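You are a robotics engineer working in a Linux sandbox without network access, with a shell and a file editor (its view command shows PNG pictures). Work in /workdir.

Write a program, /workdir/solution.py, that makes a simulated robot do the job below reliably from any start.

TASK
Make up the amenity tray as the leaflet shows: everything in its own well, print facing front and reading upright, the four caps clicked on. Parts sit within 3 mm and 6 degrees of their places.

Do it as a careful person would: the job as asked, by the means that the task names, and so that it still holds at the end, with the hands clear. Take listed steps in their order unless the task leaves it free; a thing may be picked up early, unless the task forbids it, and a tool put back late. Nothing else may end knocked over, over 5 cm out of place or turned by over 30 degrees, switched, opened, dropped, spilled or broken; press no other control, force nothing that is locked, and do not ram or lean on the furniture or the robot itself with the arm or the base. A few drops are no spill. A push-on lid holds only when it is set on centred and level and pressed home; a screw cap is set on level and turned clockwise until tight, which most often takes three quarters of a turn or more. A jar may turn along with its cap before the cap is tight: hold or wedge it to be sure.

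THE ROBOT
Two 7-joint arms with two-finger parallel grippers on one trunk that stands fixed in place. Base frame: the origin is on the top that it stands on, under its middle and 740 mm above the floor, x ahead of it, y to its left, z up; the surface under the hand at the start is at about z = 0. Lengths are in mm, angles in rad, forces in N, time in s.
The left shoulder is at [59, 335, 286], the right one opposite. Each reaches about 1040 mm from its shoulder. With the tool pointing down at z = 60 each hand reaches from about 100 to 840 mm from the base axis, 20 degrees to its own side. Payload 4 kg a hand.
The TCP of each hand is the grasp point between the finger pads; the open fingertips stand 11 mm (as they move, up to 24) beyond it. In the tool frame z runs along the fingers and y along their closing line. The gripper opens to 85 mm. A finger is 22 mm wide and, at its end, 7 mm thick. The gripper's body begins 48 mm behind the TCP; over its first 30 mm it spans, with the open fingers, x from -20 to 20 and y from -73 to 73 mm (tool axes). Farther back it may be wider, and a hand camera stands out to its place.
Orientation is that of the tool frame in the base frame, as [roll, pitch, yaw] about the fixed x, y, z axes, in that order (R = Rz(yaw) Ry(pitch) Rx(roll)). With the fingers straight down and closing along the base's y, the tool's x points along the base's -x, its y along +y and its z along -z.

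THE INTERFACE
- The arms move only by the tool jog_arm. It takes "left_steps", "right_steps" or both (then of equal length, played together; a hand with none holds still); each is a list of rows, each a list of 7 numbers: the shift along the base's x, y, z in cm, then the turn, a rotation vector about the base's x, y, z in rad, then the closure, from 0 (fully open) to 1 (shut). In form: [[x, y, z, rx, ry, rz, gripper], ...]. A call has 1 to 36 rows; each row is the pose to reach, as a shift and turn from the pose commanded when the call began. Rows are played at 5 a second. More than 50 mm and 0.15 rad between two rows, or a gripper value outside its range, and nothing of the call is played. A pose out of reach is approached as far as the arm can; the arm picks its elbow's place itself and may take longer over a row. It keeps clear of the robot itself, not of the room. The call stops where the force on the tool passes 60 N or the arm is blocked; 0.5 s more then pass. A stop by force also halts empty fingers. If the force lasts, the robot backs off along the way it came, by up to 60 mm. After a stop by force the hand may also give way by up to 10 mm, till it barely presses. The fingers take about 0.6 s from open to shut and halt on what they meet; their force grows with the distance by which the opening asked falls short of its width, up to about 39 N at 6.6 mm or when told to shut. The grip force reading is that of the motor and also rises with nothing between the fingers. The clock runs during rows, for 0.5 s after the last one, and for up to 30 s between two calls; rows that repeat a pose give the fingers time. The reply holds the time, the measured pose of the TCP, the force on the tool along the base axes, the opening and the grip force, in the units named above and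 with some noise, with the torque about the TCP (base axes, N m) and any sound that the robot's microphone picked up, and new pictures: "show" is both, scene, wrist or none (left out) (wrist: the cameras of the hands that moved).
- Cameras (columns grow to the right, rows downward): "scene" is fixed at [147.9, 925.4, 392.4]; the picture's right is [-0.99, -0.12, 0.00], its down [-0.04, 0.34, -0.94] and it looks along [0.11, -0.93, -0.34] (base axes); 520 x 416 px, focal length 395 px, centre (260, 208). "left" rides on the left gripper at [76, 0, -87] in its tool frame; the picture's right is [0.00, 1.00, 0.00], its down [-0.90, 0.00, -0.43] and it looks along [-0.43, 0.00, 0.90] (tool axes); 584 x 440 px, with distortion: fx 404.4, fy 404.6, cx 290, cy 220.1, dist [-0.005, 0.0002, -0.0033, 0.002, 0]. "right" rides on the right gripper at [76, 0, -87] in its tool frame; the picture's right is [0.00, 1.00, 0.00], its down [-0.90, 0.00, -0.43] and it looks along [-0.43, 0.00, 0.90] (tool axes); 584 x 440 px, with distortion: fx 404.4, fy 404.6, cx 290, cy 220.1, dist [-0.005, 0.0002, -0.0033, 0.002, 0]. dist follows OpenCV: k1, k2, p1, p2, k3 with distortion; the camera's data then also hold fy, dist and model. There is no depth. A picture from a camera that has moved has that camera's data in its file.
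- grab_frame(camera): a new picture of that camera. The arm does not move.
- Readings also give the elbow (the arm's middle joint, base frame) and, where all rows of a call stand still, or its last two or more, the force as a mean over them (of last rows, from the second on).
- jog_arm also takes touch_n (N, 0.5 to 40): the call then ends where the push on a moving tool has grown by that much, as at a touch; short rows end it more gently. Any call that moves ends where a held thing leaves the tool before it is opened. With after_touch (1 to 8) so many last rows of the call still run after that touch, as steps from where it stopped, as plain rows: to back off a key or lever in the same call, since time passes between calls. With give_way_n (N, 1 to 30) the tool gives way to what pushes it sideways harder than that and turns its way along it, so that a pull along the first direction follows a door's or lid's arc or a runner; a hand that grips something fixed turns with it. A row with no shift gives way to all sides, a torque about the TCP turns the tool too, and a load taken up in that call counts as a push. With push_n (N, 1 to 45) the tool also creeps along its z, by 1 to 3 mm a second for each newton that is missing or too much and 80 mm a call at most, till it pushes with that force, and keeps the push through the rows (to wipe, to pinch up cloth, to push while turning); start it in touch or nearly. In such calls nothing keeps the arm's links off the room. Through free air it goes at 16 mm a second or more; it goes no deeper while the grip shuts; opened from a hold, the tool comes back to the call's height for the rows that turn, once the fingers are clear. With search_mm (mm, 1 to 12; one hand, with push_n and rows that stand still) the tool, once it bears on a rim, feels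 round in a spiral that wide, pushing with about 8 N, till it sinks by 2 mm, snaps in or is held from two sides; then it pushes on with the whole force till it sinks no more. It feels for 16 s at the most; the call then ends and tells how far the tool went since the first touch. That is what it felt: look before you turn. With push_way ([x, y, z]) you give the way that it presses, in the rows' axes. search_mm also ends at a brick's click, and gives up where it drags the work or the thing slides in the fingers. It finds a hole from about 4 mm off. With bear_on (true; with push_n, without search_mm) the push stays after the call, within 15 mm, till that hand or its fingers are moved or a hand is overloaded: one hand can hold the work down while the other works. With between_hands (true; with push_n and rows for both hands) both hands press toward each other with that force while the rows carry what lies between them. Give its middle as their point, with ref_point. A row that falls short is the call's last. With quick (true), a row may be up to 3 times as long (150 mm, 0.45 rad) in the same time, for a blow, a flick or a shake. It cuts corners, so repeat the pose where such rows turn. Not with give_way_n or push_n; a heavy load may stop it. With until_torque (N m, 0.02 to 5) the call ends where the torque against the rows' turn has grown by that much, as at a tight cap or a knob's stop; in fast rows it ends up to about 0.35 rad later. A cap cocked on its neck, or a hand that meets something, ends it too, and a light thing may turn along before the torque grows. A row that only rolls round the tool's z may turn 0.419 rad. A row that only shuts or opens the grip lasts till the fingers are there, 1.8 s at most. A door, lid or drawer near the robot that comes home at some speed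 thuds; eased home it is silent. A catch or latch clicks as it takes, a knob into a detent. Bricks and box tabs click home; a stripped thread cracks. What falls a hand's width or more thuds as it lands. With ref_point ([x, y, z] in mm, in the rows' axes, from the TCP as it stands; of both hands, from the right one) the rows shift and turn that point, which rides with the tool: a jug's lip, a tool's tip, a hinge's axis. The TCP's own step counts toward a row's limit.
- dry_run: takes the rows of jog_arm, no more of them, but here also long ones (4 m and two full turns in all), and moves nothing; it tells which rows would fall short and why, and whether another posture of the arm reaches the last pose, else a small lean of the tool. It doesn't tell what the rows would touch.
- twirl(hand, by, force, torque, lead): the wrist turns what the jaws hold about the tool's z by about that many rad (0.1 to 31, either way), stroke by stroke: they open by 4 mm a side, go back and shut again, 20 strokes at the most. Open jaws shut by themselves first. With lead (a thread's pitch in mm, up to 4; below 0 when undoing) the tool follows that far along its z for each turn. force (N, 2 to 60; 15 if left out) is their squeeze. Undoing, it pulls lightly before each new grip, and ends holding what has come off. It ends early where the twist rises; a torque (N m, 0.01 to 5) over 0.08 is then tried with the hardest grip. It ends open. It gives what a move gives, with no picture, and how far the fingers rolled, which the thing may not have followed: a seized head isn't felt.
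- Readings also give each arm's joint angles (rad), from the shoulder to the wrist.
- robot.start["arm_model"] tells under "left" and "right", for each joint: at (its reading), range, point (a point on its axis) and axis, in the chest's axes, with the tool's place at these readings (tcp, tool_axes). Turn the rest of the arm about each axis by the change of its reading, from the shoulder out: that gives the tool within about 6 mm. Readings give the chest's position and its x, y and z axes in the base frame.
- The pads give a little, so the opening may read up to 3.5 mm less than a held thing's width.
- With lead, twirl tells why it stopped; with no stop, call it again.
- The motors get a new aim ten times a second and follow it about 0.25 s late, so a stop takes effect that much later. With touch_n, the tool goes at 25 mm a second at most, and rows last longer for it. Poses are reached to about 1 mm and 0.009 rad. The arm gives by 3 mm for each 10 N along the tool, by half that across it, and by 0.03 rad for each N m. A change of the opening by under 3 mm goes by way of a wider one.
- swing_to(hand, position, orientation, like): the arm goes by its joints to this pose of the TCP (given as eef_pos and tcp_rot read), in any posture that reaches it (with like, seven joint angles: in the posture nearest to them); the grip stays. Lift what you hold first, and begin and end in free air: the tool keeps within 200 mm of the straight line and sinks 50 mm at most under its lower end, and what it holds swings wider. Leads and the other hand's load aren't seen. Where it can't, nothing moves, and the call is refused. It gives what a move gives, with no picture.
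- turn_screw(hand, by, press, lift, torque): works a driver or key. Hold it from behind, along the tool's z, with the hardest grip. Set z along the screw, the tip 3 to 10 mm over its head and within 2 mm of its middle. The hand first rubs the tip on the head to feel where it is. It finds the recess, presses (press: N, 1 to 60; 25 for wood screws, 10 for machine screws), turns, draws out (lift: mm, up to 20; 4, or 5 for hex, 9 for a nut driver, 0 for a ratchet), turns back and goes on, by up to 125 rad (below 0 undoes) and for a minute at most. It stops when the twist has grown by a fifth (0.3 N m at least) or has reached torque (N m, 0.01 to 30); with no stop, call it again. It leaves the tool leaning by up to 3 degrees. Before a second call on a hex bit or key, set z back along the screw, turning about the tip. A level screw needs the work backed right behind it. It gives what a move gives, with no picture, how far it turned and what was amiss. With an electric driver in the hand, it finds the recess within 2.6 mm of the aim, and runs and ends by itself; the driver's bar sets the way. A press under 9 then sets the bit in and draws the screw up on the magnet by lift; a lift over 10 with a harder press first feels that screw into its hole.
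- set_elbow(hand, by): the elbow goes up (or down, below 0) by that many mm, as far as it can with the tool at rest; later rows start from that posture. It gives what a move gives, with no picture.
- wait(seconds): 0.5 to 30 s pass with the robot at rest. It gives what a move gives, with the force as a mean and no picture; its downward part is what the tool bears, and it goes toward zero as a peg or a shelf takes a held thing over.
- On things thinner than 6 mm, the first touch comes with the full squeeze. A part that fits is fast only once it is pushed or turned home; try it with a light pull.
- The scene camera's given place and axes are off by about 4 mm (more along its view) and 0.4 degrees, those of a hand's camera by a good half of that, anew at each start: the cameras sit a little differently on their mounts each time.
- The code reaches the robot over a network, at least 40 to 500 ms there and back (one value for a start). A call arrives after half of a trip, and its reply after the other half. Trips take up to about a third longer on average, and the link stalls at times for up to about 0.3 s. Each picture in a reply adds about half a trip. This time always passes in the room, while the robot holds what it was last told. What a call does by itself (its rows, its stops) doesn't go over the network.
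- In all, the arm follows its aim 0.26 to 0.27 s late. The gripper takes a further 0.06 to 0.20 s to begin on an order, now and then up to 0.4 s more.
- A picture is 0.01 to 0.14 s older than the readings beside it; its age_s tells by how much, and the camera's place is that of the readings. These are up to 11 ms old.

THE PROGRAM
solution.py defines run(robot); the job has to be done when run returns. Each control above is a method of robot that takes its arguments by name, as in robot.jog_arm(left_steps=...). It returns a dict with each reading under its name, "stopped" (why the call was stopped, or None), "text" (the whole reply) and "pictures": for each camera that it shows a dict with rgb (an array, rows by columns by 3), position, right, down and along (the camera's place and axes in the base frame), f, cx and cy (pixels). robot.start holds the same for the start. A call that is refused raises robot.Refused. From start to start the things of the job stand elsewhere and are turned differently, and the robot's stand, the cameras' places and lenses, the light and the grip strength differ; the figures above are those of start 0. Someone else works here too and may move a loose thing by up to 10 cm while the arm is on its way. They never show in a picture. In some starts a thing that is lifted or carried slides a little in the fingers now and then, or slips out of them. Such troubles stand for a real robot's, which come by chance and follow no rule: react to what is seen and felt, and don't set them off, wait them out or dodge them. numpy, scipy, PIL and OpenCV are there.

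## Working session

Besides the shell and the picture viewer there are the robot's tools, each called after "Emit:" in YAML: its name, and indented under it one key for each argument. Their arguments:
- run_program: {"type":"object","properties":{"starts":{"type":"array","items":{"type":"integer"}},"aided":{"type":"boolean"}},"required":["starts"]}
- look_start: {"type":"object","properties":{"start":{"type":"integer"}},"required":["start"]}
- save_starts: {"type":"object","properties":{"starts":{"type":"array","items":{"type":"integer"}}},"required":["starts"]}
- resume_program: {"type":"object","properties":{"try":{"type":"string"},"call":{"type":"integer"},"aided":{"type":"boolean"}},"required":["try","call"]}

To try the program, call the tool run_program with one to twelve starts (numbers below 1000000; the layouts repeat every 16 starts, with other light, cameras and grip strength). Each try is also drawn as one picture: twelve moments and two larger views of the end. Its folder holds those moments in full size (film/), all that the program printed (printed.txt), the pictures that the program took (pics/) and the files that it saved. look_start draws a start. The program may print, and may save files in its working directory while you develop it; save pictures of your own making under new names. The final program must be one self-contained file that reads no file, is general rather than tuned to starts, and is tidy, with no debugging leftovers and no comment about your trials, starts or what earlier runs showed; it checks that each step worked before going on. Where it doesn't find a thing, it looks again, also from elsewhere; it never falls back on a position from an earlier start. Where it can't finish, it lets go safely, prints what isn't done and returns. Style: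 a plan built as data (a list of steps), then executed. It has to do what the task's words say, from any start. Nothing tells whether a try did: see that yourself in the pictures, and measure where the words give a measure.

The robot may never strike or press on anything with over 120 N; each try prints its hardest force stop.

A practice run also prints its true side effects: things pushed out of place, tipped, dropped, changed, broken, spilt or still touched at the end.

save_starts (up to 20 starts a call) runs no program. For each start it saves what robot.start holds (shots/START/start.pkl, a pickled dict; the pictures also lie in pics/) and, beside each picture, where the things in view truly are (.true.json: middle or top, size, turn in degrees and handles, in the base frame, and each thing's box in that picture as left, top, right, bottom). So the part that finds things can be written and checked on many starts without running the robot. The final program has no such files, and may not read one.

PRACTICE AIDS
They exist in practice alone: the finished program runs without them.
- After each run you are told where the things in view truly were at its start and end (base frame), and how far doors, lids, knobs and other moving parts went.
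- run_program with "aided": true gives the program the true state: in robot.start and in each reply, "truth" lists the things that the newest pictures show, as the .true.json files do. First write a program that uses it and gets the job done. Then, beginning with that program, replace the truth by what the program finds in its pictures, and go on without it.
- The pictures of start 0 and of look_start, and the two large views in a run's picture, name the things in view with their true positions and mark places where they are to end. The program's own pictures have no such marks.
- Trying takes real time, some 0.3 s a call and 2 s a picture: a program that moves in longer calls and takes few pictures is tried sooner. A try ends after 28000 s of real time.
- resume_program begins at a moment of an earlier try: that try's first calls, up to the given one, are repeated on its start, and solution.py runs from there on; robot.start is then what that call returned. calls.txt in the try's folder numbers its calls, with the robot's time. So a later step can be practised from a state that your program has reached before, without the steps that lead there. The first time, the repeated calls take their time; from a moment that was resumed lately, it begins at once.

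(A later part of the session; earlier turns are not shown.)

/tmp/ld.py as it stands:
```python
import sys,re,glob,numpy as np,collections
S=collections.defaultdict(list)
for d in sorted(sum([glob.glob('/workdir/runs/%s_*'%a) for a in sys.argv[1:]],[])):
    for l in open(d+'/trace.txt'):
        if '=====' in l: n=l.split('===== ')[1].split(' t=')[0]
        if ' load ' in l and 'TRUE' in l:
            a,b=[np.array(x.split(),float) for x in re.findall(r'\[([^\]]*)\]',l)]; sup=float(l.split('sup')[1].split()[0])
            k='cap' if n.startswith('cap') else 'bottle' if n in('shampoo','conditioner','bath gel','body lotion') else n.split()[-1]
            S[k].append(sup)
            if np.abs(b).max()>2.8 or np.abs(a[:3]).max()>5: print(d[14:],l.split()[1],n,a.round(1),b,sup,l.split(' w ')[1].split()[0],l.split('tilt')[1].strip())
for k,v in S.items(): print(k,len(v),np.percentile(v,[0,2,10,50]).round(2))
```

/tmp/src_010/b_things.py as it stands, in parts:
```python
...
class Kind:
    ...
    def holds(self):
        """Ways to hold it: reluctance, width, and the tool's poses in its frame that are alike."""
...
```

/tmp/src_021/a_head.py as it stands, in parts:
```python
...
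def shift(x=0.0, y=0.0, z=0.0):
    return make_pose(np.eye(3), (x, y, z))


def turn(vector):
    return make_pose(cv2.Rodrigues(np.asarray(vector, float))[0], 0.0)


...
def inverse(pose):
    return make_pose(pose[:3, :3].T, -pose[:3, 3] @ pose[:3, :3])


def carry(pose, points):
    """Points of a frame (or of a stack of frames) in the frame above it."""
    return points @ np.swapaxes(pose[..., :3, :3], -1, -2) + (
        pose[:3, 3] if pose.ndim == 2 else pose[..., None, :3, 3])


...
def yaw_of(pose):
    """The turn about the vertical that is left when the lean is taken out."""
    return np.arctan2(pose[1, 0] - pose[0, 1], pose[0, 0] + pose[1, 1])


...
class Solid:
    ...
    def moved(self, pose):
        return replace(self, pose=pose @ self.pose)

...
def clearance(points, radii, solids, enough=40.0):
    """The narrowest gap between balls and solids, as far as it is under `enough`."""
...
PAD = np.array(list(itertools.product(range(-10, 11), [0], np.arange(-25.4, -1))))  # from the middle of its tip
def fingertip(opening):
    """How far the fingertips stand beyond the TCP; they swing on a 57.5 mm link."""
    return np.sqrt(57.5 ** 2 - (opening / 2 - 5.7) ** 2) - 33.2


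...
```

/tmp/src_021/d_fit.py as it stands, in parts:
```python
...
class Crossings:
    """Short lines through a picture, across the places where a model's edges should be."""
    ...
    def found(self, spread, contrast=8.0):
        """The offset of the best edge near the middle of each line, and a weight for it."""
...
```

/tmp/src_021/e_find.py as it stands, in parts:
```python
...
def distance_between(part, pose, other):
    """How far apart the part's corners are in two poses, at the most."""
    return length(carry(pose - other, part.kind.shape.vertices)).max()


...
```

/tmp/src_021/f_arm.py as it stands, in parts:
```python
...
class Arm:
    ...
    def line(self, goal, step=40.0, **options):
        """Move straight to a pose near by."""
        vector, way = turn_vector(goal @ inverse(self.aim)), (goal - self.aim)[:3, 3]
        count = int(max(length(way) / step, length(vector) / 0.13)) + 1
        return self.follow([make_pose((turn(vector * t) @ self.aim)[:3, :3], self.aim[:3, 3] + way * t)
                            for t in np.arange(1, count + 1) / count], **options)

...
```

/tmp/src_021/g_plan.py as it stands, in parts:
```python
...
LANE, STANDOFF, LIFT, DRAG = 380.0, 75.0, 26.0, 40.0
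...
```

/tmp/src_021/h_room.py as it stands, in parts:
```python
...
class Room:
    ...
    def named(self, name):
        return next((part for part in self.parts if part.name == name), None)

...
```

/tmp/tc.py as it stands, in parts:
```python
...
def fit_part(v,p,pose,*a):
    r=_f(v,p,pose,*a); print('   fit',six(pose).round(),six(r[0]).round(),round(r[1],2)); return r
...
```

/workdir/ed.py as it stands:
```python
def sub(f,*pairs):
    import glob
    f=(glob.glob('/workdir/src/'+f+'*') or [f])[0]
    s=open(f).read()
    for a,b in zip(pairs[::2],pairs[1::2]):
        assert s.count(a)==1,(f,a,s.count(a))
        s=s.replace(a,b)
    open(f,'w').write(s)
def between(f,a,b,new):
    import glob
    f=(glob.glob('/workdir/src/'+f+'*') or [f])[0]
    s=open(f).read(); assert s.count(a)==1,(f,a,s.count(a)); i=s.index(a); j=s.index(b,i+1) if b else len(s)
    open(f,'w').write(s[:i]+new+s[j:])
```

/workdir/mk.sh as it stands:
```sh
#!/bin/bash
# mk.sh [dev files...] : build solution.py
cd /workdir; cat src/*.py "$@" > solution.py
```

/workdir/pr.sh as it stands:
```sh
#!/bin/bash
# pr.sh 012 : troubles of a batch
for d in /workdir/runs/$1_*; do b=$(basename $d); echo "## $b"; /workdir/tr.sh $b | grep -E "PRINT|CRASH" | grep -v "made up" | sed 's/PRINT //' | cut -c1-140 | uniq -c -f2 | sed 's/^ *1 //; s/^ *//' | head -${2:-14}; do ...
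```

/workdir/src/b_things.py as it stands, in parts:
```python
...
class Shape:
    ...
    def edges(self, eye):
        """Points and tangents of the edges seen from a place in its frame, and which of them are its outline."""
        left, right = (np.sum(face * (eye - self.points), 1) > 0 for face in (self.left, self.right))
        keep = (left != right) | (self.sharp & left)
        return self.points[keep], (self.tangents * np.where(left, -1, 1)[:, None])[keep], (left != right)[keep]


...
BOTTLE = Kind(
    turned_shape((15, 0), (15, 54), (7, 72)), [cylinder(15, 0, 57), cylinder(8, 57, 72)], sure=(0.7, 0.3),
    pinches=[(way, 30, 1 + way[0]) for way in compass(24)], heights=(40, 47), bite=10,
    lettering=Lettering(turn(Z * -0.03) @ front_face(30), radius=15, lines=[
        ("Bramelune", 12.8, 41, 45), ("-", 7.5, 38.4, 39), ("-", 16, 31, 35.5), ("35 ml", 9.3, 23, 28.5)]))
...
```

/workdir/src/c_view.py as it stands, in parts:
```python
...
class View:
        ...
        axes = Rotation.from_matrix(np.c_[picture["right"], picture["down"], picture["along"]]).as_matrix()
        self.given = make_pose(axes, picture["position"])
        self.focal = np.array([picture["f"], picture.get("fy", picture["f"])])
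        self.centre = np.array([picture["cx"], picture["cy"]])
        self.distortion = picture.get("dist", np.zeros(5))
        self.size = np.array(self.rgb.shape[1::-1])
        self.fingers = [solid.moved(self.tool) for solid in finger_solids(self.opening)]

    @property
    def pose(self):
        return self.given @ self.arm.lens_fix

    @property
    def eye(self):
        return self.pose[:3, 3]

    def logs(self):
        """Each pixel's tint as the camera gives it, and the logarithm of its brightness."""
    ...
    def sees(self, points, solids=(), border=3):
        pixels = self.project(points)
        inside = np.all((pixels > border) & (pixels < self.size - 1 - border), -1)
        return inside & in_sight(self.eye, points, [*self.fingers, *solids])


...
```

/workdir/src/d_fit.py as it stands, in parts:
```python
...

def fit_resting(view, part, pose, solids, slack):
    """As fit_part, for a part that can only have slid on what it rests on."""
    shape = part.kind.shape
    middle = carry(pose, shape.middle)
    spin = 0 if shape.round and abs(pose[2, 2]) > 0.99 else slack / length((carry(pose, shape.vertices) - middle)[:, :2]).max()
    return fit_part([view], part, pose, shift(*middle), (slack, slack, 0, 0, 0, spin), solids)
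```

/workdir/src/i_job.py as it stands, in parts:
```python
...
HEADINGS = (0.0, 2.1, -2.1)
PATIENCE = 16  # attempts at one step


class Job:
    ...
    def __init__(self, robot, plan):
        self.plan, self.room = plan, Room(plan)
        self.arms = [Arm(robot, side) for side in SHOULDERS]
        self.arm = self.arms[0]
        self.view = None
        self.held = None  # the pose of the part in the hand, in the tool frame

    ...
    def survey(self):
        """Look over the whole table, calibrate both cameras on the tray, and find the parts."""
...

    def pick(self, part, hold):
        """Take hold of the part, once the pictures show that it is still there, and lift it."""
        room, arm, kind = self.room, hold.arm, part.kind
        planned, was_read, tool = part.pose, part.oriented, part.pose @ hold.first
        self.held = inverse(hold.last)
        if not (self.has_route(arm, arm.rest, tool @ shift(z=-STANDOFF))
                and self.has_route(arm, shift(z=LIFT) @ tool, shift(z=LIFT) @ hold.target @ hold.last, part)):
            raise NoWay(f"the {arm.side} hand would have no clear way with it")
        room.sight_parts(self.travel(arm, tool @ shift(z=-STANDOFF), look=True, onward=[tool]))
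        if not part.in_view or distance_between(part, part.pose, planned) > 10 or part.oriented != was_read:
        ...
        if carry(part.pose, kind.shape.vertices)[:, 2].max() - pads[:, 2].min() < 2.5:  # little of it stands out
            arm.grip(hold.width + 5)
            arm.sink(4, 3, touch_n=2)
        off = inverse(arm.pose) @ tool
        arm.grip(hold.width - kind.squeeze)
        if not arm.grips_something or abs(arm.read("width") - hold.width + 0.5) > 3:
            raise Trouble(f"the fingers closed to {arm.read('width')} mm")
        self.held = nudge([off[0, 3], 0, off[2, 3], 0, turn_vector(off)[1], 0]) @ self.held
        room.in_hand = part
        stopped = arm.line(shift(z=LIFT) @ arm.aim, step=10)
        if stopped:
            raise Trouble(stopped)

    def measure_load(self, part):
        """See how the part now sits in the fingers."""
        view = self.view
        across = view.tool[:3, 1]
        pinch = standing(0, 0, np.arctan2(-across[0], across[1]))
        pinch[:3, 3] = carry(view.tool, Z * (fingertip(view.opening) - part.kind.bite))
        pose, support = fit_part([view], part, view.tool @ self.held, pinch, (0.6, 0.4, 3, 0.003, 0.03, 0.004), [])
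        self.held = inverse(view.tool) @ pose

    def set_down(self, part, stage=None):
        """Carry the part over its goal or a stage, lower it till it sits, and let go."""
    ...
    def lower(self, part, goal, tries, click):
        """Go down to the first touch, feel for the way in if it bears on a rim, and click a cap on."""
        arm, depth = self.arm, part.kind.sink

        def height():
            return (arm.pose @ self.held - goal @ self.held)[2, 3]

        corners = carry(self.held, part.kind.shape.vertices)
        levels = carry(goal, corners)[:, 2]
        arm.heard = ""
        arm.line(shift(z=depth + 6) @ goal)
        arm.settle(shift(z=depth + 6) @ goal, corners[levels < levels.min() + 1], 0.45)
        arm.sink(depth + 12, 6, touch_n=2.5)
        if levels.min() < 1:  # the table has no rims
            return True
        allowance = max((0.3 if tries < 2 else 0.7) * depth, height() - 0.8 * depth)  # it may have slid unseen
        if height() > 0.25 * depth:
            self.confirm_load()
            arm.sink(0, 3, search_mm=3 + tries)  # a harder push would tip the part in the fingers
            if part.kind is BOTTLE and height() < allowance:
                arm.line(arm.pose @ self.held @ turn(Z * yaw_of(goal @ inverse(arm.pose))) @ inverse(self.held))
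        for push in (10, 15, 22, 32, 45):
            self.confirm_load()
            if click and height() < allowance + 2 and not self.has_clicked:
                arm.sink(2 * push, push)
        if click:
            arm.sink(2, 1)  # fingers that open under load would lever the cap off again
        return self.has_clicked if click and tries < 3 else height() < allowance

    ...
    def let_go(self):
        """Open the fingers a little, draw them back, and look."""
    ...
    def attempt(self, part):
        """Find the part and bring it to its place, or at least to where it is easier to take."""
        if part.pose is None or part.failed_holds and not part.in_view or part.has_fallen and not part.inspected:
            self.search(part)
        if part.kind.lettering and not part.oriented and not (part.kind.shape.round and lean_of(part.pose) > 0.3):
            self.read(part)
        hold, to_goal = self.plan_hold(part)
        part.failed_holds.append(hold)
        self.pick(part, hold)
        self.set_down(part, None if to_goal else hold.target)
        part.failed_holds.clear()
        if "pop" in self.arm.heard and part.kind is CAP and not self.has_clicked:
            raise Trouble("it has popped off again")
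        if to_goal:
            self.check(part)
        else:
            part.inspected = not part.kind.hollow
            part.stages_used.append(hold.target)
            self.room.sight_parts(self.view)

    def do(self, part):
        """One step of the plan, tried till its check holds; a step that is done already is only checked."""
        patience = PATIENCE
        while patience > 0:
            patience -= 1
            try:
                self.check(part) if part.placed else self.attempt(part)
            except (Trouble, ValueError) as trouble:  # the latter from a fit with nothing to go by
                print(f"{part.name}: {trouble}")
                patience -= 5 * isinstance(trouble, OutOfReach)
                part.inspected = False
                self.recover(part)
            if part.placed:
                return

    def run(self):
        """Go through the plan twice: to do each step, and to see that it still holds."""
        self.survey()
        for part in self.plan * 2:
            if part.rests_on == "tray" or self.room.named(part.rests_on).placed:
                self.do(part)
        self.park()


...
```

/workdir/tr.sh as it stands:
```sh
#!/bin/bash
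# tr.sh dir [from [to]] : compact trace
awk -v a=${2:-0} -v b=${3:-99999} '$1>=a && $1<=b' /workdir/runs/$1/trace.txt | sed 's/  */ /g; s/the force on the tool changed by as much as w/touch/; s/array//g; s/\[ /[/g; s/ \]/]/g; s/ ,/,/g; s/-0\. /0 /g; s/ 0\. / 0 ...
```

```bash
cd /workdir && python - <<'E'
from ed import *
sub('d_fit','''def fit_resting(view''','''def height_support(view, part, pose):
    """The share of the edges that tell a part's height and are found where this pose has them."""
    points, tangents, _ = part.kind.shape.edges(carry(inverse(pose), view.eye))
    crossings = Crossings(view, pose, points, tangents, 2)
    offset, weight = crossings.found(1.2, 5.0)
    say = np.abs(crossings.moved(shift(z=0.1) @ pose)) * view.sees(carry(pose, points))
    return np.sum(say * weight * (np.abs(offset) < 1.2)) / (say.sum() + 1e-9)


def fit_resting(view''')
sub('i_job','''"""Take hold of the part, once the pictures show that it is still there, and lift it."""''','''"""Take hold of the part, once the pictures show that it is still there."""''',
'def pick(self, part, hold)','def grasp(self, part, hold)',
'''        room.in_hand = part
        stopped = arm.line(shift(z=LIFT) @ arm.aim, step=10)
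''','''        room.in_hand = part

    def lift(self):
        stopped = self.arm.line(shift(z=LIFT) @ self.arm.aim, step=10)
''',
'''        pose, support = fit_part([view], part, view.tool @ self.held, pinch, (0.6, 0.4, 3, 0.003, 0.03, 0.004), [])
        self.held = inverse(view.tool) @ pose
''','''        spread = (0.6, 0.4, 3, 0.003, 0.03, 0.004)
        steady, *slid = (fit_part([view], part, shift(z=-slide) @ view.tool @ self.held, pinch, spread, [])[0]
                         for slide in range(0, 30, 5))
        pad = carry(view.tool, PAD + (0, view.opening / 2 - 1, fingertip(view.opening)))
        slid = [pose for pose in slid if clearance(carry(inverse(pose), pad), 0, part.kind.solids) <= 0]
        pose = max([steady, *slid], key=lambda pose: height_support(view, part, pose) + 0.2 * (pose is steady))
        self.held = inverse(view.tool) @ pose
''',
'''                arm.line(arm.pose @ self.held @ turn(Z * yaw_of(goal @ inverse(arm.pose))) @ inverse(self.held))
''','''                self.turn_to(goal @ self.held)
''',
'''    @property
    def has_clicked''','''    def turn_to(self, goal):
        """Turn what is held about its own axis, till it faces as the goal does."""
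        pose = self.arm.pose @ self.held
        self.arm.line(pose @ turn(Z * yaw_of(goal @ inverse(pose))) @ inverse(self.held))

    @property
    def has_clicked''',
'''        self.pick(part, hold)
        self.set_down(part, None if to_goal else hold.target)
''','''        self.grasp(part, hold)
        if to_goal and part.kind is BOTTLE and distance_between(part, part.pose, hold.target) < 8:  # it is in its well
            self.turn_to(hold.target)
            self.let_go()
        else:
            self.lift()
            self.set_down(part, None if to_goal else hold.target)
''',
'''        """One step of the plan, tried till its check holds; a step that is done already is only checked."""
        patience = PATIENCE
''','''        """One step of the plan, tried till its check holds; a step that is done already is only checked."""
        patience = PATIENCE
''',
'''        """Go through the plan twice: to do each step, and to see that it still holds."""
        self.survey()
        for part in self.plan * 2:
            if part.rests_on == "tray" or self.room.named(part.rests_on).placed:
                self.do(part)
''','''        """Go through the plan to do each step, then again till all is seen to hold."""
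        self.survey()
        for _ in range(ROUNDS):
            attempts = self.attempts
            for part in self.plan:
                if part.rests_on == "tray" or self.room.named(part.rests_on).placed:
                    self.do(part)
            if self.attempts == attempts:
                break
''',
'''PATIENCE = 16  # attempts at one step
''','''ROUNDS, PATIENCE = 4, 16  # times through the plan, and attempts at a step in one of them
''',
'''        self.view = None
''','''        self.attempts = 0
        self.view = None
''',
'''where it is easier to take."""
''','''where it is easier to take."""
        self.attempts += 1
''')
E
grep -n "pick" sim.py simdrop.py dev_*.py | head; ./mk.sh dev_common.py dev_job.py; python -c "import solution"; (timeout 550 python sim.py 1 2>&1 | tail -5 | cut -c1-200)
```

```text
sim.py:4:ROOMS=pickle.load(open('rooms.pkl','rb'))
sim.py:45:_pk=Job.pick
sim.py:46:def _pick(j,p,h): j.arm.robot.hw=h.width; j.arm.robot.hs=h.arm.side; LEAN.append(max(lean_of(p.pose@h.first@DOWN),lean_of(h.target@h.last@DOWN))); _pk(j,p,h)
sim.py:47:Job.pick=_pick
dev_capped.py:4:_T['redo']=set(); _pick=set(_rng.choice(['shampoo','conditioner','bath gel','body lotion'],1,replace=False))
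dev_capped.py:7:    if p.placed and p.name in _pick and p.name not in _T['redo']:
dev_common.py:1:import pickle, time
dev_common.py:17:    def save(s): pickle.dump(s.log,open('log.pkl','wb'))
Traceback (most recent call last):
  File "/workdir/sim.py", line 45, in <module>
    _pk=Job.pick
        ^^^^^^^^
AttributeError: type object 'Job' has no attribute 'pick'
```

```bash
cd /workdir && sed -i 's/Job.pick/Job.grasp/g' sim.py; cp -r src /tmp/src_024; du -sh runs; df -h . | tail -1
```

```text
7.5G	runs
/dev/vda        252G  9.2G   72G  12% /
```

Emit:
run_program:
  starts: [75,76,77,78,79,80,81,82,83,84,85,86]
  aided: true

```text
start 75: the program ran to its end; ended at 1131 s after 564 calls; force stops 0; side effects: none; picture: runs/024_start75/film.png
truly, at the start (base frame, mm): amenity tray middle [247.0, -159.0, 9.0], turned -89.0 degrees; little shampoo bottle middle [128.0, 218.0, 36.0], turned -37.0 degrees; little conditioner bottle middle [388.0, -43.0, 36.0], turned -47.0 degrees; little bath gel bottle middle [455.0, -34.0, 36.0], turned 39.0 degrees; little body lotion bottle middle [352.0, 332.0, 36.0], turned -161.0 degrees; tooth glass middle [294.0, -618.0, 43.0], turned -155.0 degrees; tooth glass middle [377.0, -421.0, 43.0], turned 78.0 degrees; blue dental kit middle [557.0, 253.0, 13.0], turned 126.0 degrees; white dental kit middle [378.0, 161.0, 13.0], turned -77.0 degrees; shower cap box middle [180.0, -495.0, 28.0], turned -147.0 degrees; cotton pads box middle [479.0, -588.0, 28.0], turned 135.0 degrees; china soap dish middle [266.0, -496.0, 13.0], turned -101.0 degrees; yellow soap middle [566.0, -475.0, 11.0], turned -62.0 degrees; welcome card middle [412.0, -271.0, 38.0], turned -80.0 degrees; little black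 cap middle [124.0, 128.0, 8.0], turned 65.0 degrees; little black cap middle [221.0, 187.0, 8.0], turned 57.0 degrees
truly, at the end (base frame, mm): amenity tray middle [248.0, -159.0, 9.0], turned -89.0 degrees; little shampoo bottle middle [303.0, 11.0, 42.0], turned -88.0 degrees; little conditioner bottle middle [304.0, -34.0, 42.0], turned -90.0 degrees; little bath gel bottle middle [305.0, -81.0, 42.0], turned -88.0 degrees; little body lotion bottle middle [306.0, -127.0, 42.0], turned -89.0 degrees; tooth glass middle [300.0, -314.0, 49.0], turned -153.0 degrees; tooth glass middle [300.0, -244.0, 49.0], turned 119.0 degrees; blue dental kit middle [235.0, -60.0, 19.0], turned -89.0 degrees; white dental kit middle [183.0, -59.0, 19.0], turned -89.0 degrees; shower cap box middle [231.0, -308.0, 34.0], turned -90.0 degrees; cotton pads box middle [182.0, -310.0, 34.0], turned -89.0 degrees; china soap dish middle [207.0, -214.0, 19.0], turned -89.0 degrees; yellow soap middle [207.0, -215.0, 33.0], turned 91.0 degrees; welcome card middle [313.0, -179.0, 41.0], turned -89.0 degrees; little black cap middle [306.0, -127.0, 75.0], turned 68.0 degrees; little black cap middle [305.0, -81.0, 75.0], turned 58.0 degrees

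start 76: the program ran to its end; ended at 1429 s after 612 calls; force stops 0; side effects: none; picture: runs/024_start76/film.png
truly, at the start (base frame, mm): amenity tray middle [347.0, 130.0, 9.0], turned -91.0 degrees; little shampoo bottle middle [270.0, 468.0, 36.0], turned 70.0 degrees; little conditioner bottle middle [57.0, 511.0, 36.0], turned -137.0 degrees; little body lotion bottle middle [343.0, 433.0, 36.0], turned -153.0 degrees; tooth glass middle [604.0, -230.0, 43.0], turned -17.0 degrees; tooth glass middle [195.0, -91.0, 43.0], turned 32.0 degrees; blue dental kit middle [546.0, 544.0, 13.0], turned -42.0 degrees; white dental kit middle [429.0, 458.0, 13.0], turned -102.0 degrees; shower cap box middle [466.0, -180.0, 28.0], turned 110.0 degrees; cotton pads box middle [316.0, -151.0, 28.0], turned -86.0 degrees; china soap dish middle [549.0, -67.0, 13.0], turned 88.0 degrees; yellow soap middle [63.0, -182.0, 11.0], turned -129.0 degrees; welcome card middle [489.0, 56.0, 38.0], turned -88.0 degrees; little black cap middle [213.0, 463.0, 8.0], turned 61.0 degrees; little black cap middle [174.0, 601.0, 8.0], turned 108.0 degrees; little black cap middle [396.0, 641.0, 8.0], turned 92.0 degrees
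truly, at the end (base frame, mm): amenity tray middle [348.0, 130.0, 9.0], turned -91.0 degrees; little shampoo bottle middle [408.0, 300.0, 42.0], turned -90.0 degrees; little conditioner bottle middle [408.0, 254.0, 42.0], turned -91.0 degrees; little bath gel bottle middle [407.0, 207.0, 42.0], turned -91.0 degrees; little body lotion bottle middle [407.0, 162.0, 42.0], turned -90.0 degrees; tooth glass middle [396.0, -26.0, 49.0], turned -18.0 degrees; tooth glass middle [397.0, 46.0, 49.0], turned 32.0 degrees; blue dental kit middle [336.0, 231.0, 19.0], turned -91.0 degrees; white dental kit middle [286.0, 230.0, 19.0], turned -91.0 degrees; shower cap box middle [327.0, -21.0, 34.0], turned -90.0 degrees; cotton pads box middle [278.0, -19.0, 34.0], turned -91.0 degrees; china soap dish middle [306.0, 75.0, 19.0], turned -91.0 degrees; yellow soap middle [306.0, 75.0, 33.0], turned 89.0 degrees; welcome card middle [413.0, 109.0, 41.0], turned -91.0 degrees; little black cap middle [407.0, 162.0, 75.0], turned -59.0 degrees; little black cap middle [408.0, 254.0, 75.0], turned 156.0 degrees

start 77: the program ran to its end; ended at 2111 s after 810 calls; force stops 0; side effects: none; picture: runs/024_start77/film.png
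truly, at the start (base frame, mm): amenity tray middle [320.0, 53.0, 9.0], turned -89.0 degrees; little shampoo bottle middle [446.0, 339.0, 36.0], turned 86.0 degrees; little conditioner bottle middle [160.0, 107.0, 36.0], turned 119.0 degrees; little bath gel bottle middle [167.0, 540.0, 36.0], turned -143.0 degrees; little body lotion bottle middle [392.0, 428.0, 36.0], turned 140.0 degrees; tooth glass middle [422.0, -320.0, 43.0], turned -99.0 degrees; tooth glass middle [350.0, -432.0, 43.0], turned -57.0 degrees; blue dental kit middle [480.0, 153.0, 13.0], turned -105.0 degrees; white dental kit middle [218.0, 310.0, 13.0], turned -168.0 degrees; shower cap box middle [325.0, -274.0, 28.0], turned -113.0 degrees; cotton pads box middle [511.0, -243.0, 28.0], turned -66.0 degrees; yellow soap middle [234.0, -340.0, 11.0], turned -13.0 degrees; welcome card middle [504.0, -30.0, 38.0], turned -70.0 degrees; little black cap middle [365.0, 373.0, 8.0], turned 60.0 degrees; little black cap middle [422.0, 481.0, 8.0], turned 98.0 degrees; little black cap middle [185.0, 437.0, 8.0], turned 83.0 degrees
truly, at the end (base frame, mm): amenity tray middle [321.0, 53.0, 9.0], turned -89.0 degrees; little shampoo bottle middle [377.0, 223.0, 42.0], turned -90.0 degrees; little conditioner bottle middle [377.0, 177.0, 42.0], turned -90.0 degrees; little bath gel bottle middle [377.0, 131.0, 42.0], turned -89.0 degrees; little body lotion bottle middle [378.0, 85.0, 42.0], turned -91.0 degrees; tooth glass middle [372.0, -31.0, 49.0], turned -128.0 degrees; tooth glass middle [372.0, -103.0, 49.0], turned -56.0 degrees; blue dental kit middle [308.0, 154.0, 19.0], turned -89.0 degrees; white dental kit middle [255.0, 151.0, 19.0], turned -89.0 degrees; shower cap box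 middle [304.0, -98.0, 34.0], turned -89.0 degrees; cotton pads box middle [254.0, -99.0, 34.0], turned -89.0 degrees; china soap dish middle [278.0, -3.0, 19.0], turned 91.0 degrees; yellow soap middle [279.0, -3.0, 33.0], turned 91.0 degrees; welcome card middle [387.0, 33.0, 41.0], turned -89.0 degrees; little black cap middle [377.0, 223.0, 75.0], turned 106.0 degrees; little black cap middle [377.0, 177.0, 75.0], turned 52.0 degrees

start 78: the program ran to its end; ended at 1202 s after 540 calls; force stops 0; side effects: none; picture: runs/024_start78/film.png
truly, at the start (base frame, mm): amenity tray middle [351.0, -82.0, 9.0], turned -85.0 degrees; little shampoo bottle middle [131.0, 141.0, 36.0], turned -174.0 degrees; little conditioner bottle middle [424.0, 189.0, 36.0], turned -90.0 degrees; little bath gel bottle middle [171.0, -192.0, 36.0], turned 96.0 degrees; little body lotion bottle middle [187.0, 238.0, 36.0], turned 24.0 degrees; tooth glass middle [57.0, -461.0, 43.0], turned -78.0 degrees; tooth glass middle [617.0, -367.0, 43.0], turned -13.0 degrees; blue dental kit middle [180.0, 433.0, 13.0], turned 161.0 degrees; white dental kit middle [504.0, 124.0, 13.0], turned 90.0 degrees; shower cap box middle [272.0, -381.0, 28.0], turned 12.0 degrees; cotton pads box middle [420.0, -412.0, 28.0], turned -132.0 degrees; china soap dish middle [178.0, -331.0, 13.0], turned -85.0 degrees; yellow soap middle [545.0, -495.0, 11.0], turned -94.0 degrees; welcome card middle [511.0, -191.0, 38.0], turned -86.0 degrees; little black cap middle [383.0, 278.0, 8.0], turned -158.0 degrees; little black cap middle [279.0, 198.0, 8.0], turned 67.0 degrees
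truly, at the end (base frame, mm): amenity tray middle [351.0, -82.0, 9.0], turned -85.0 degrees; little shampoo bottle middle [394.0, 92.0, 42.0], turned -84.0 degrees; little conditioner bottle middle [398.0, 47.0, 42.0], turned -85.0 degrees; little bath gel bottle middle [403.0, 1.0, 42.0], turned -84.0 degrees; little body lotion bottle middle [406.0, -45.0, 42.0], turned -85.0 degrees; tooth glass middle [413.0, -236.0, 49.0], turned -134.0 degrees; tooth glass middle [408.0, -162.0, 49.0], turned 22.0 degrees; blue dental kit middle [331.0, 16.0, 19.0], turned -85.0 degrees; white dental kit middle [279.0, 13.0, 19.0], turned -85.0 degrees; shower cap box middle [345.0, -234.0, 34.0], turned -85.0 degrees; cotton pads box middle [296.0, -237.0, 34.0], turned -85.0 degrees; china soap dish middle [313.0, -141.0, 19.0], turned 95.0 degrees; yellow soap middle [313.0, -140.0, 33.0], turned -85.0 degrees; welcome card middle [418.0, -97.0, 41.0], turned -85.0 degrees; little black cap middle [394.0, 92.0, 75.0], turned -152.0 degrees; little black cap middle [398.0, 47.0, 75.0], turned 27.0 degrees

start 79: the program ran to its end; ended at 1024 s after 545 calls; force stops 0; side effects: none; picture: runs/024_start79/film.png
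truly, at the start (base frame, mm): amenity tray middle [260.0, -202.0, 9.0], turned -90.0 degrees; little conditioner bottle middle [446.0, -222.0, 36.0], turned -165.0 degrees; little bath gel bottle middle [416.0, 320.0, 36.0], turned -148.0 degrees; little body lotion bottle middle [227.0, 364.0, 36.0], turned -48.0 degrees; tooth glass middle [413.0, -461.0, 43.0], turned -35.0 degrees; tooth glass middle [201.0, -493.0, 43.0], turned 115.0 degrees; white dental kit middle [31.0, 152.0, 13.0], turned 98.0 degrees; shower cap box middle [121.0, -542.0, 28.0], turned -46.0 degrees; cotton pads box middle [546.0, -461.0, 28.0], turned 132.0 degrees; china soap dish middle [404.0, -650.0, 13.0], turned -179.0 degrees; yellow soap middle [315.0, -699.0, 11.0], turned 168.0 degrees; welcome card middle [434.0, -344.0, 38.0], turned -100.0 degrees; little black cap middle [176.0, 139.0, 8.0], turned 88.0 degrees; little black cap middle [137.0, 186.0, 8.0], turned 93.0 degrees; little black cap middle [155.0, 278.0, 8.0], turned 71.0 degrees; card block middle [434.0, -344.0, 7.0], turned -100.0 degrees
truly, at the end (base frame, mm): amenity tray middle [260.0, -202.0, 9.0], turned -90.0 degrees; little conditioner bottle middle [319.0, -79.0, 42.0], turned -91.0 degrees; little bath gel bottle middle [319.0, -125.0, 42.0], turned -90.0 degrees; little body lotion bottle middle [317.0, -171.0, 42.0], turned -91.0 degrees; tooth glass middle [310.0, -287.0, 49.0], turned -35.0 degrees; tooth glass middle [309.0, -360.0, 49.0], turned -155.0 degrees; blue dental kit middle [248.0, -101.0, 19.0], turned -90.0 degrees; white dental kit middle [196.0, -102.0, 19.0], turned -90.0 degrees; shower cap box middle [241.0, -351.0, 34.0], turned -90.0 degrees; cotton pads box middle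 [191.0, -351.0, 34.0], turned -90.0 degrees; china soap dish middle [218.0, -258.0, 19.0], turned -91.0 degrees; yellow soap middle [219.0, -257.0, 33.0], turned -91.0 degrees; welcome card middle [326.0, -222.0, 41.0], turned -90.0 degrees; little black cap middle [317.0, -171.0, 75.0], turned 88.0 degrees; little black cap middle [319.0, -125.0, 75.0], turned 108.0 degrees; card block middle [436.0, -344.0, 7.0], turned -100.0 degrees

start 80: the program ran to its end; ended at 976 s after 486 calls; force stops 0; side effects: none; picture: runs/024_start80/film.png
truly, at the start (base frame, mm): amenity tray middle [342.0, -40.0, 9.0], turned -81.0 degrees; little shampoo bottle middle [516.0, 311.0, 36.0], turned 110.0 degrees; little conditioner bottle middle [355.0, 256.0, 36.0], turned 151.0 degrees; little bath gel bottle middle [442.0, 363.0, 36.0], turned 28.0 degrees; little body lotion bottle middle [508.0, 148.0, 36.0], turned -101.0 degrees; tooth glass middle [578.0, -282.0, 43.0], turned -180.0 degrees; tooth glass middle [572.0, -421.0, 43.0], turned 164.0 degrees; blue dental kit middle [592.0, 320.0, 13.0], turned 107.0 degrees; white dental kit middle [177.0, 371.0, 13.0], turned 93.0 degrees; shower cap box middle [109.0, -541.0, 28.0], turned 54.0 degrees; china soap dish middle [199.0, -318.0, 13.0], turned -56.0 degrees; yellow soap middle [355.0, -397.0, 11.0], turned -141.0 degrees; welcome card middle [504.0, -189.0, 38.0], turned -87.0 degrees; little black cap middle [242.0, 275.0, 8.0], turned 89.0 degrees; little black cap middle [430.0, 227.0, 8.0], turned 87.0 degrees; little black cap middle [233.0, 339.0, 8.0], turned 91.0 degrees
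truly, at the end (base frame, mm): amenity tray middle [342.0, -40.0, 9.0], turned -81.0 degrees; little shampoo bottle middle [372.0, 136.0, 42.0], turned -82.0 degrees; little conditioner bottle middle [381.0, 90.0, 42.0], turned -81.0 degrees; little bath gel bottle middle [386.0, 46.0, 42.0], turned -80.0 degrees; little body lotion bottle middle [394.0, 0.0, 42.0], turned -82.0 degrees; tooth glass middle [416.0, -187.0, 49.0], turned 173.0 degrees; tooth glass middle [404.0, -116.0, 49.0], turned -158.0 degrees; blue dental kit middle [315.0, 56.0, 19.0], turned -81.0 degrees; white dental kit middle [263.0, 50.0, 19.0], turned -81.0 degrees; shower cap box middle [348.0, -190.0, 34.0], turned -81.0 degrees; cotton pads box middle [298.0, -199.0, 34.0], turned -81.0 degrees; china soap dish middle [309.0, -101.0, 19.0], turned 99.0 degrees; yellow soap middle [309.0, -101.0, 33.0], turned 99.0 degrees; welcome card middle [410.0, -50.0, 41.0], turned -81.0 degrees; little black cap middle [394.0, 0.0, 75.0], turned 24.0 degrees; little black cap middle [372.0, 136.0, 75.0], turned 110.0 degrees

start 81: the program ran to its end; ended at 931 s after 470 calls; force stops 0; side effects: none; picture: runs/024_start81/film.png
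truly, at the start (base frame, mm): amenity tray middle [343.0, -43.0, 9.0], turned -98.0 degrees; little shampoo bottle middle [415.0, 265.0, 36.0], turned -12.0 degrees; little conditioner bottle middle [214.0, 328.0, 36.0], turned 60.0 degrees; little bath gel bottle middle [159.0, 37.0, 36.0], turned 80.0 degrees; little body lotion bottle middle [502.0, 160.0, 36.0], turned -95.0 degrees; tooth glass middle [600.0, -427.0, 43.0], turned 69.0 degrees; tooth glass middle [339.0, -561.0, 43.0], turned -2.0 degrees; blue dental kit middle [361.0, 491.0, 13.0], turned -165.0 degrees; white dental kit middle [539.0, 340.0, 13.0], turned 95.0 degrees; shower cap box middle [519.0, -421.0, 28.0], turned 3.0 degrees; cotton pads box middle [443.0, -366.0, 28.0], turned -109.0 degrees; china soap dish middle [161.0, -241.0, 13.0], turned 107.0 degrees; yellow soap middle [341.0, -405.0, 11.0], turned -152.0 degrees; welcome card middle [495.0, -150.0, 38.0], turned -90.0 degrees; little black cap middle [258.0, 213.0, 8.0], turned 88.0 degrees; little black cap middle [465.0, 298.0, 8.0], turned 116.0 degrees
truly, at the end (base frame, mm): amenity tray middle [343.0, -43.0, 9.0], turned -98.0 degrees; little shampoo bottle middle [424.0, 118.0, 42.0], turned -98.0 degrees; little conditioner bottle middle [418.0, 73.0, 42.0], turned -99.0 degrees; little bath gel bottle middle [412.0, 27.0, 42.0], turned -98.0 degrees; little body lotion bottle middle [404.0, -20.0, 42.0], turned -98.0 degrees; tooth glass middle [382.0, -134.0, 49.0], turned 46.0 degrees; tooth glass middle [372.0, -205.0, 49.0], turned 5.0 degrees; blue dental kit middle [345.0, 58.0, 19.0], turned -97.0 degrees; white dental kit middle [293.0, 66.0, 19.0], turned -98.0 degrees; shower cap box middle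 [304.0, -189.0, 34.0], turned -97.0 degrees; cotton pads box middle [255.0, -182.0, 34.0], turned -98.0 degrees; china soap dish middle [295.0, -92.0, 19.0], turned -98.0 degrees; yellow soap middle [294.0, -91.0, 33.0], turned 82.0 degrees; welcome card middle [404.0, -71.0, 41.0], turned -98.0 degrees; little black cap middle [404.0, -20.0, 75.0], turned 80.0 degrees; little black cap middle [418.0, 73.0, 75.0], turned 121.0 degrees

start 82: the program ran to its end; ended at 1205 s after 611 calls; force stops 0; side effects: none; picture: runs/024_start82/film.png
truly, at the start (base frame, mm): amenity tray middle [320.0, -100.0, 9.0], turned -90.0 degrees; little shampoo bottle middle [304.0, 151.0, 36.0], turned 33.0 degrees; little conditioner bottle middle [479.0, -14.0, 36.0], turned -87.0 degrees; little bath gel bottle middle [413.0, 140.0, 36.0], turned -106.0 degrees; little body lotion bottle middle [162.0, -57.0, 36.0], turned 64.0 degrees; tooth glass middle [532.0, -442.0, 43.0], turned -173.0 degrees; tooth glass middle [109.0, -420.0, 43.0], turned 178.0 degrees; blue dental kit middle [576.0, 182.0, 13.0], turned -161.0 degrees; white dental kit middle [581.0, 358.0, 13.0], turned 152.0 degrees; shower cap box middle [360.0, -376.0, 28.0], turned 124.0 degrees; cotton pads box middle [360.0, -499.0, 28.0], turned -84.0 degrees; china soap dish middle [274.0, -386.0, 13.0], turned -29.0 degrees; yellow soap middle [439.0, -394.0, 11.0], turned 91.0 degrees; welcome card middle [483.0, -177.0, 38.0], turned -99.0 degrees; little black cap middle [244.0, 162.0, 8.0], turned -35.0 degrees; little black cap middle [280.0, 297.0, 8.0], turned 111.0 degrees
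truly, at the end (base frame, mm): amenity tray middle [320.0, -100.0, 9.0], turned -90.0 degrees; little shampoo bottle middle [378.0, 71.0, 42.0], turned -90.0 degrees; little conditioner bottle middle [378.0, 25.0, 42.0], turned -91.0 degrees; little bath gel bottle middle [377.0, -23.0, 42.0], turned -89.0 degrees; little body lotion bottle middle [378.0, -68.0, 42.0], turned -91.0 degrees; tooth glass middle [371.0, -184.0, 49.0], turned -143.0 degrees; tooth glass middle [371.0, -257.0, 49.0], turned 171.0 degrees; blue dental kit middle [308.0, -1.0, 19.0], turned -90.0 degrees; white dental kit middle [256.0, -1.0, 19.0], turned -90.0 degrees; shower cap box middle [302.0, -250.0, 34.0], turned -90.0 degrees; cotton pads box middle [252.0, -249.0, 34.0], turned -90.0 degrees; china soap dish middle [279.0, -155.0, 19.0], turned 90.0 degrees; yellow soap middle [279.0, -155.0, 33.0], turned 91.0 degrees; welcome card middle [386.0, -120.0, 41.0], turned -90.0 degrees; little black cap middle [378.0, -68.0, 75.0], turned -34.0 degrees; little black cap middle [378.0, 25.0, 75.0], turned 34.0 degrees

start 83: the program ran to its end; ended at 1163 s after 522 calls; force stops 0; side effects: none; picture: runs/024_start83/film.png
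truly, at the start (base frame, mm): amenity tray middle [270.0, -66.0, 9.0], turned 101.0 degrees; little shampoo bottle middle [273.0, 458.0, 36.0], turned 166.0 degrees; little conditioner bottle middle [320.0, 234.0, 36.0], turned 115.0 degrees; little bath gel bottle middle [435.0, 250.0, 36.0], turned -173.0 degrees; little body lotion bottle middle [384.0, 187.0, 36.0], turned -139.0 degrees; tooth glass middle [475.0, -253.0, 43.0], turned -177.0 degrees; tooth glass middle [575.0, -347.0, 43.0], turned 139.0 degrees; blue dental kit middle [577.0, 296.0, 13.0], turned 84.0 degrees; white dental kit middle [185.0, 330.0, 13.0], turned 80.0 degrees; shower cap box middle [290.0, -387.0, 28.0], turned -134.0 degrees; cotton pads box middle [398.0, -501.0, 28.0], turned -21.0 degrees; china soap dish middle [379.0, -414.0, 13.0], turned 105.0 degrees; welcome card middle [454.0, -142.0, 38.0], turned -115.0 degrees; little black cap middle [368.0, 262.0, 8.0], turned -83.0 degrees; little black cap middle [380.0, 340.0, 8.0], turned -77.0 degrees; little black cap middle [392.0, 440.0, 8.0], turned -108.0 degrees
truly, at the end (base frame, mm): amenity tray middle [270.0, -67.0, 9.0], turned 101.0 degrees; little shampoo bottle middle [245.0, -245.0, 42.0], turned 101.0 degrees; little conditioner bottle middle [236.0, -200.0, 42.0], turned 101.0 degrees; little bath gel bottle middle [227.0, -155.0, 42.0], turned 101.0 degrees; little body lotion bottle middle [219.0, -110.0, 42.0], turned 101.0 degrees; tooth glass middle [204.0, 8.0, 49.0], turned -167.0 degrees; tooth glass middle [192.0, 78.0, 49.0], turned 105.0 degrees; blue dental kit middle [301.0, -162.0, 19.0], turned 101.0 degrees; white dental kit middle [351.0, -152.0, 19.0], turned 101.0 degrees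; shower cap box middle [260.0, 84.0, 34.0], turned 101.0 degrees; cotton pads box middle [309.0, 94.0, 34.0], turned 101.0 degrees; china soap dish middle [301.0, -5.0, 19.0], turned 101.0 degrees; yellow soap middle [303.0, -4.0, 33.0], turned -79.0 degrees; welcome card middle [202.0, -58.0, 41.0], turned 101.0 degrees; little black cap middle [245.0, -245.0, 75.0], turned 29.0 degrees; little black cap middle [236.0, -200.0, 75.0], turned -81.0 degrees

start 84: the program ran to its end; ended at 1021 s after 490 calls; force stops 0; side effects: none; picture: runs/024_start84/film.png
truly, at the start (base frame, mm): amenity tray middle [320.0, 50.0, 9.0], turned -90.0 degrees; little shampoo bottle middle [95.0, 176.0, 36.0], turned 100.0 degrees; little conditioner bottle middle [243.0, 329.0, 36.0], turned -74.0 degrees; little bath gel bottle middle [502.0, 170.0, 36.0], turned -138.0 degrees; little body lotion bottle middle [508.0, 482.0, 36.0], turned -49.0 degrees; tooth glass middle [560.0, -188.0, 43.0], turned 3.0 degrees; blue dental kit middle [423.0, 407.0, 13.0], turned 87.0 degrees; white dental kit middle [347.0, 281.0, 13.0], turned 179.0 degrees; shower cap box middle [280.0, -273.0, 28.0], turned -168.0 degrees; cotton pads box middle [287.0, -454.0, 28.0], turned -12.0 degrees; china soap dish middle [177.0, -211.0, 13.0], turned 162.0 degrees; yellow soap middle [468.0, -432.0, 11.0], turned 146.0 degrees; welcome card middle [479.0, 19.0, 38.0], turned -111.0 degrees; little black cap middle [200.0, 434.0, 8.0], turned 52.0 degrees; little black cap middle [358.0, 407.0, 8.0], turned 87.0 degrees; little black cap middle [269.0, 531.0, 8.0], turned 131.0 degrees
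truly, at the end (base frame, mm): amenity tray middle [320.0, 50.0, 9.0], turned -90.0 degrees; little shampoo bottle middle [378.0, 220.0, 42.0], turned -90.0 degrees; little conditioner bottle middle [378.0, 174.0, 42.0], turned -91.0 degrees; little bath gel bottle middle [378.0, 129.0, 42.0], turned -89.0 degrees; little body lotion bottle middle [379.0, 83.0, 42.0], turned -90.0 degrees; tooth glass middle [371.0, -36.0, 49.0], turned -117.0 degrees; tooth glass middle [371.0, -107.0, 49.0], turned 164.0 degrees; blue dental kit middle [308.0, 149.0, 19.0], turned -90.0 degrees; white dental kit middle [255.0, 151.0, 19.0], turned -90.0 degrees; shower cap box middle [303.0, -100.0, 34.0], turned -90.0 degrees; cotton pads box middle [252.0, -101.0, 34.0], turned -90.0 degrees; china soap dish middle [278.0, -4.0, 19.0], turned 90.0 degrees; yellow soap middle [279.0, -5.0, 33.0], turned 90.0 degrees; welcome card middle [386.0, 30.0, 41.0], turned -90.0 degrees; little black cap middle [379.0, 83.0, 75.0], turned -96.0 degrees; little black cap middle [378.0, 220.0, 75.0], turned 161.0 degrees

start 85: the program ran to its end; ended at 1042 s after 535 calls; force stops 0; side effects: none; picture: runs/024_start85/film.png
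truly, at the start (base frame, mm): amenity tray middle [320.0, -50.0, 9.0], turned -90.0 degrees; little shampoo bottle middle [670.0, 281.0, 36.0], turned -58.0 degrees; little conditioner bottle middle [188.0, 423.0, 36.0], turned -130.0 degrees; little bath gel bottle middle [420.0, 397.0, 36.0], turned 79.0 degrees; little body lotion bottle middle [181.0, 32.0, 36.0], turned 61.0 degrees; tooth glass middle [461.0, -414.0, 43.0], turned 86.0 degrees; tooth glass middle [544.0, -274.0, 43.0], turned -164.0 degrees; blue dental kit middle [555.0, 371.0, 13.0], turned -107.0 degrees; white dental kit middle [387.0, 246.0, 13.0], turned -133.0 degrees; cotton pads box middle [179.0, -302.0, 28.0], turned -50.0 degrees; china soap dish middle [285.0, -347.0, 13.0], turned -4.0 degrees; yellow soap middle [344.0, -572.0, 11.0], turned -86.0 degrees; welcome card middle [498.0, -163.0, 38.0], turned -100.0 degrees; little black cap middle [259.0, 336.0, 8.0], turned 54.0 degrees; little black cap middle [345.0, 351.0, 8.0], turned 95.0 degrees; little black cap middle [260.0, 443.0, 8.0], turned 81.0 degrees
truly, at the end (base frame, mm): amenity tray middle [320.0, -50.0, 9.0], turned -90.0 degrees; little shampoo bottle middle [378.0, 121.0, 42.0], turned -88.0 degrees; little conditioner bottle middle [379.0, 74.0, 42.0], turned -89.0 degrees; little bath gel bottle middle [378.0, 28.0, 42.0], turned -90.0 degrees; little body lotion bottle middle [378.0, -19.0, 42.0], turned -90.0 degrees; tooth glass middle [371.0, -135.0, 49.0], turned -5.0 degrees; tooth glass middle [370.0, -207.0, 49.0], turned -164.0 degrees; blue dental kit middle [308.0, 50.0, 19.0], turned -90.0 degrees; white dental kit middle [256.0, 49.0, 19.0], turned -90.0 degrees; shower cap box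 middle [303.0, -199.0, 34.0], turned -89.0 degrees; cotton pads box middle [253.0, -201.0, 34.0], turned -90.0 degrees; china soap dish middle [279.0, -104.0, 19.0], turned 90.0 degrees; yellow soap middle [280.0, -104.0, 33.0], turned -90.0 degrees; welcome card middle [386.0, -69.0, 41.0], turned -90.0 degrees; little black cap middle [378.0, 28.0, 75.0], turned -36.0 degrees; little black cap middle [378.0, 121.0, 75.0], turned -54.0 degrees

start 86: the program ran to its end; ended at 1081 s after 509 calls; force stops 0; side effects: none; picture: runs/024_start86/film.png
truly, at the start (base frame, mm): amenity tray middle [294.0, -162.0, 9.0], turned -92.0 degrees; little shampoo bottle middle [116.0, -134.0, 36.0], turned 93.0 degrees; little conditioner bottle middle [515.0, 322.0, 36.0], turned 82.0 degrees; little bath gel bottle middle [108.0, 254.0, 36.0], turned 77.0 degrees; little body lotion bottle middle [441.0, -42.0, 36.0], turned -118.0 degrees; tooth glass middle [206.0, -605.0, 43.0], turned -22.0 degrees; tooth glass middle [582.0, -548.0, 43.0], turned -6.0 degrees; blue dental kit middle [196.0, 143.0, 13.0], turned -142.0 degrees; white dental kit middle [398.0, 175.0, 13.0], turned -69.0 degrees; shower cap box middle [149.0, -384.0, 28.0], turned 35.0 degrees; cotton pads box middle [321.0, -614.0, 28.0], turned -132.0 degrees; china soap dish middle [480.0, -433.0, 13.0], turned 46.0 degrees; yellow soap middle [260.0, -451.0, 11.0], turned 116.0 degrees; welcome card middle [444.0, -185.0, 38.0], turned -112.0 degrees; little black cap middle [314.0, 179.0, 8.0], turned -82.0 degrees; little black cap middle [301.0, 128.0, 8.0], turned 106.0 degrees
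truly, at the end (base frame, mm): amenity tray middle [294.0, -161.0, 9.0], turned -92.0 degrees; little shampoo bottle middle [356.0, 8.0, 42.0], turned -92.0 degrees; little conditioner bottle middle [355.0, -39.0, 42.0], turned -92.0 degrees; little bath gel bottle middle [354.0, -86.0, 42.0], turned -92.0 degrees; little body lotion bottle middle [352.0, -131.0, 42.0], turned -91.0 degrees; tooth glass middle [340.0, -319.0, 49.0], turned -23.0 degrees; tooth glass middle [343.0, -247.0, 49.0], turned 37.0 degrees; blue dental kit middle [284.0, -61.0, 19.0], turned -91.0 degrees; white dental kit middle [233.0, -59.0, 19.0], turned -92.0 degrees; shower cap box middle [271.0, -310.0, 34.0], turned -92.0 degrees; cotton pads box middle [223.0, -309.0, 34.0], turned -92.0 degrees; china soap dish middle [251.0, -215.0, 19.0], turned 88.0 degrees; yellow soap middle [251.0, -216.0, 33.0], turned 88.0 degrees; welcome card middle [359.0, -183.0, 41.0], turned -92.0 degrees; little black cap middle [354.0, -86.0, 75.0], turned 104.0 degrees; little black cap middle [355.0, -39.0, 75.0], turned -2.0 degrees
```

```bash
cd /workdir && ./pr.sh 024 | cut -c1-120; python /tmp/ld.py 024 | grep -v " cap of" | sed 's/  */ /g' | head -20
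```

```text
## 024_start75
168 50 cap of the shampoo: stopped in row 7 (left hand): the held thing left the tool; the commanded pose is now the mea
524 128 conditioner: its print is not to the front
## 024_start76
66 22 shampoo: stopped in row 21 (left hand): the held thing left the tool; the commanded pose is now the measured one
86 27 shampoo: it was drawn aside for a hold
102 33 shampoo: it is no longer where it was
244 76 body lotion: its print is not to the front
## 024_start77
103 30 conditioner: stopped in row 20 (right hand): the held thing left the tool; the commanded pose is now the measured
3  195 68 conditioner: it is nowhere to be seen
## 024_start78
317 75 right glass: it is no longer where it was
500 115 bath gel: its print is not to the front
## 024_start79
## 024_start80
331 87 white dental kit: the tray is not where it was
## 024_start81
430 111 bath gel: its print is not to the front
## 024_start82
180 49 body lotion: its print is not to the front
235 59 cap of the conditioner: it is not between the fingers
240 61 cap of the conditioner: it is no longer where it was
402 87 right glass: the hand did not get where it should be
## 024_start83
177 50 cap of the shampoo: it is not between the fingers
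182 52 cap of the shampoo: it is no longer where it was
## 024_start84
## 024_start85
## 024_start86
024_start75 122 cotton pads box [ 0. 3. 4.1 2.6 -0. 0. ] [-0.9 0.1 -4.5] 0.51 51.30 0
024_start76 72 body lotion [ 0.7 1. -22.4 0.5 -0.7 0. ] [-0.7 -0.3 -1.4] 0.55 29.30 1
024_start76 127 yellow soap [-0.2 0.7 -6.2 -0. 0. 0. ] [ 0.1 -0.1 1.1] 0.47 41.50 0
024_start76 133 shower cap box [-0.4 -0.4 -3. -0.1 0. 0. ] [-0.5 -0.4 3.6] 0.73 51.10 0
024_start77 200 white dental kit [ 0.2 -0.4 -2.8 0. -3.3 0. ] [-0.1 -0.5 5.8] 0.39 23.60 11
024_start80 86 white dental kit [-0.5 -0.3 0.5 -0. 1.4 -0.1] [ 10.1 -63.3 -0.1] 0.32 23.70 0
024_start80 87 white dental kit [-0.1 -0.2 5.3 -0. 0.2 -0. ] [ 10.7 -64.3 0.3] 0.23 23.70 6
024_start80 88 white dental kit [ 0. 0.1 0.2 -0. -0.1 0.1] [45.5 45.4 0.3] 0.23 23.70 6
024_start82 86 right glass [ 2.4 -1. 1.7 -0.6 -2. -0. ] [ 0.9 1.3 -27. ] 0.69 54.40 0
024_start82 87 right glass [ 1.7 -0.9 3.8 -0.5 -1.5 0. ] [ 0.8 0.1 -22.1] 0.83 54.40 2
024_start82 89 right glass [ 3.7 -0.4 -15. -0.7 -2.7 0. ] [ 1.3 1.3 -2.5] 0.77 54.30 5
bottle 49 [0.23 0.26 0.34 0.48]
cap 49 [0.09 0.1 0.14 0.26]
card 12 [0.49 0.5 0.53 0.62]
glass 27 [0.44 0.45 0.5 0.59]
kit 28 [0.17 0.18 0.2 0.29]
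dish 12 [0.23 0.24 0.26 0.44]
soap 12 [0.25 0.26 0.3 0.36]
box 26 [0.18 0.2 0.28 0.48]
```

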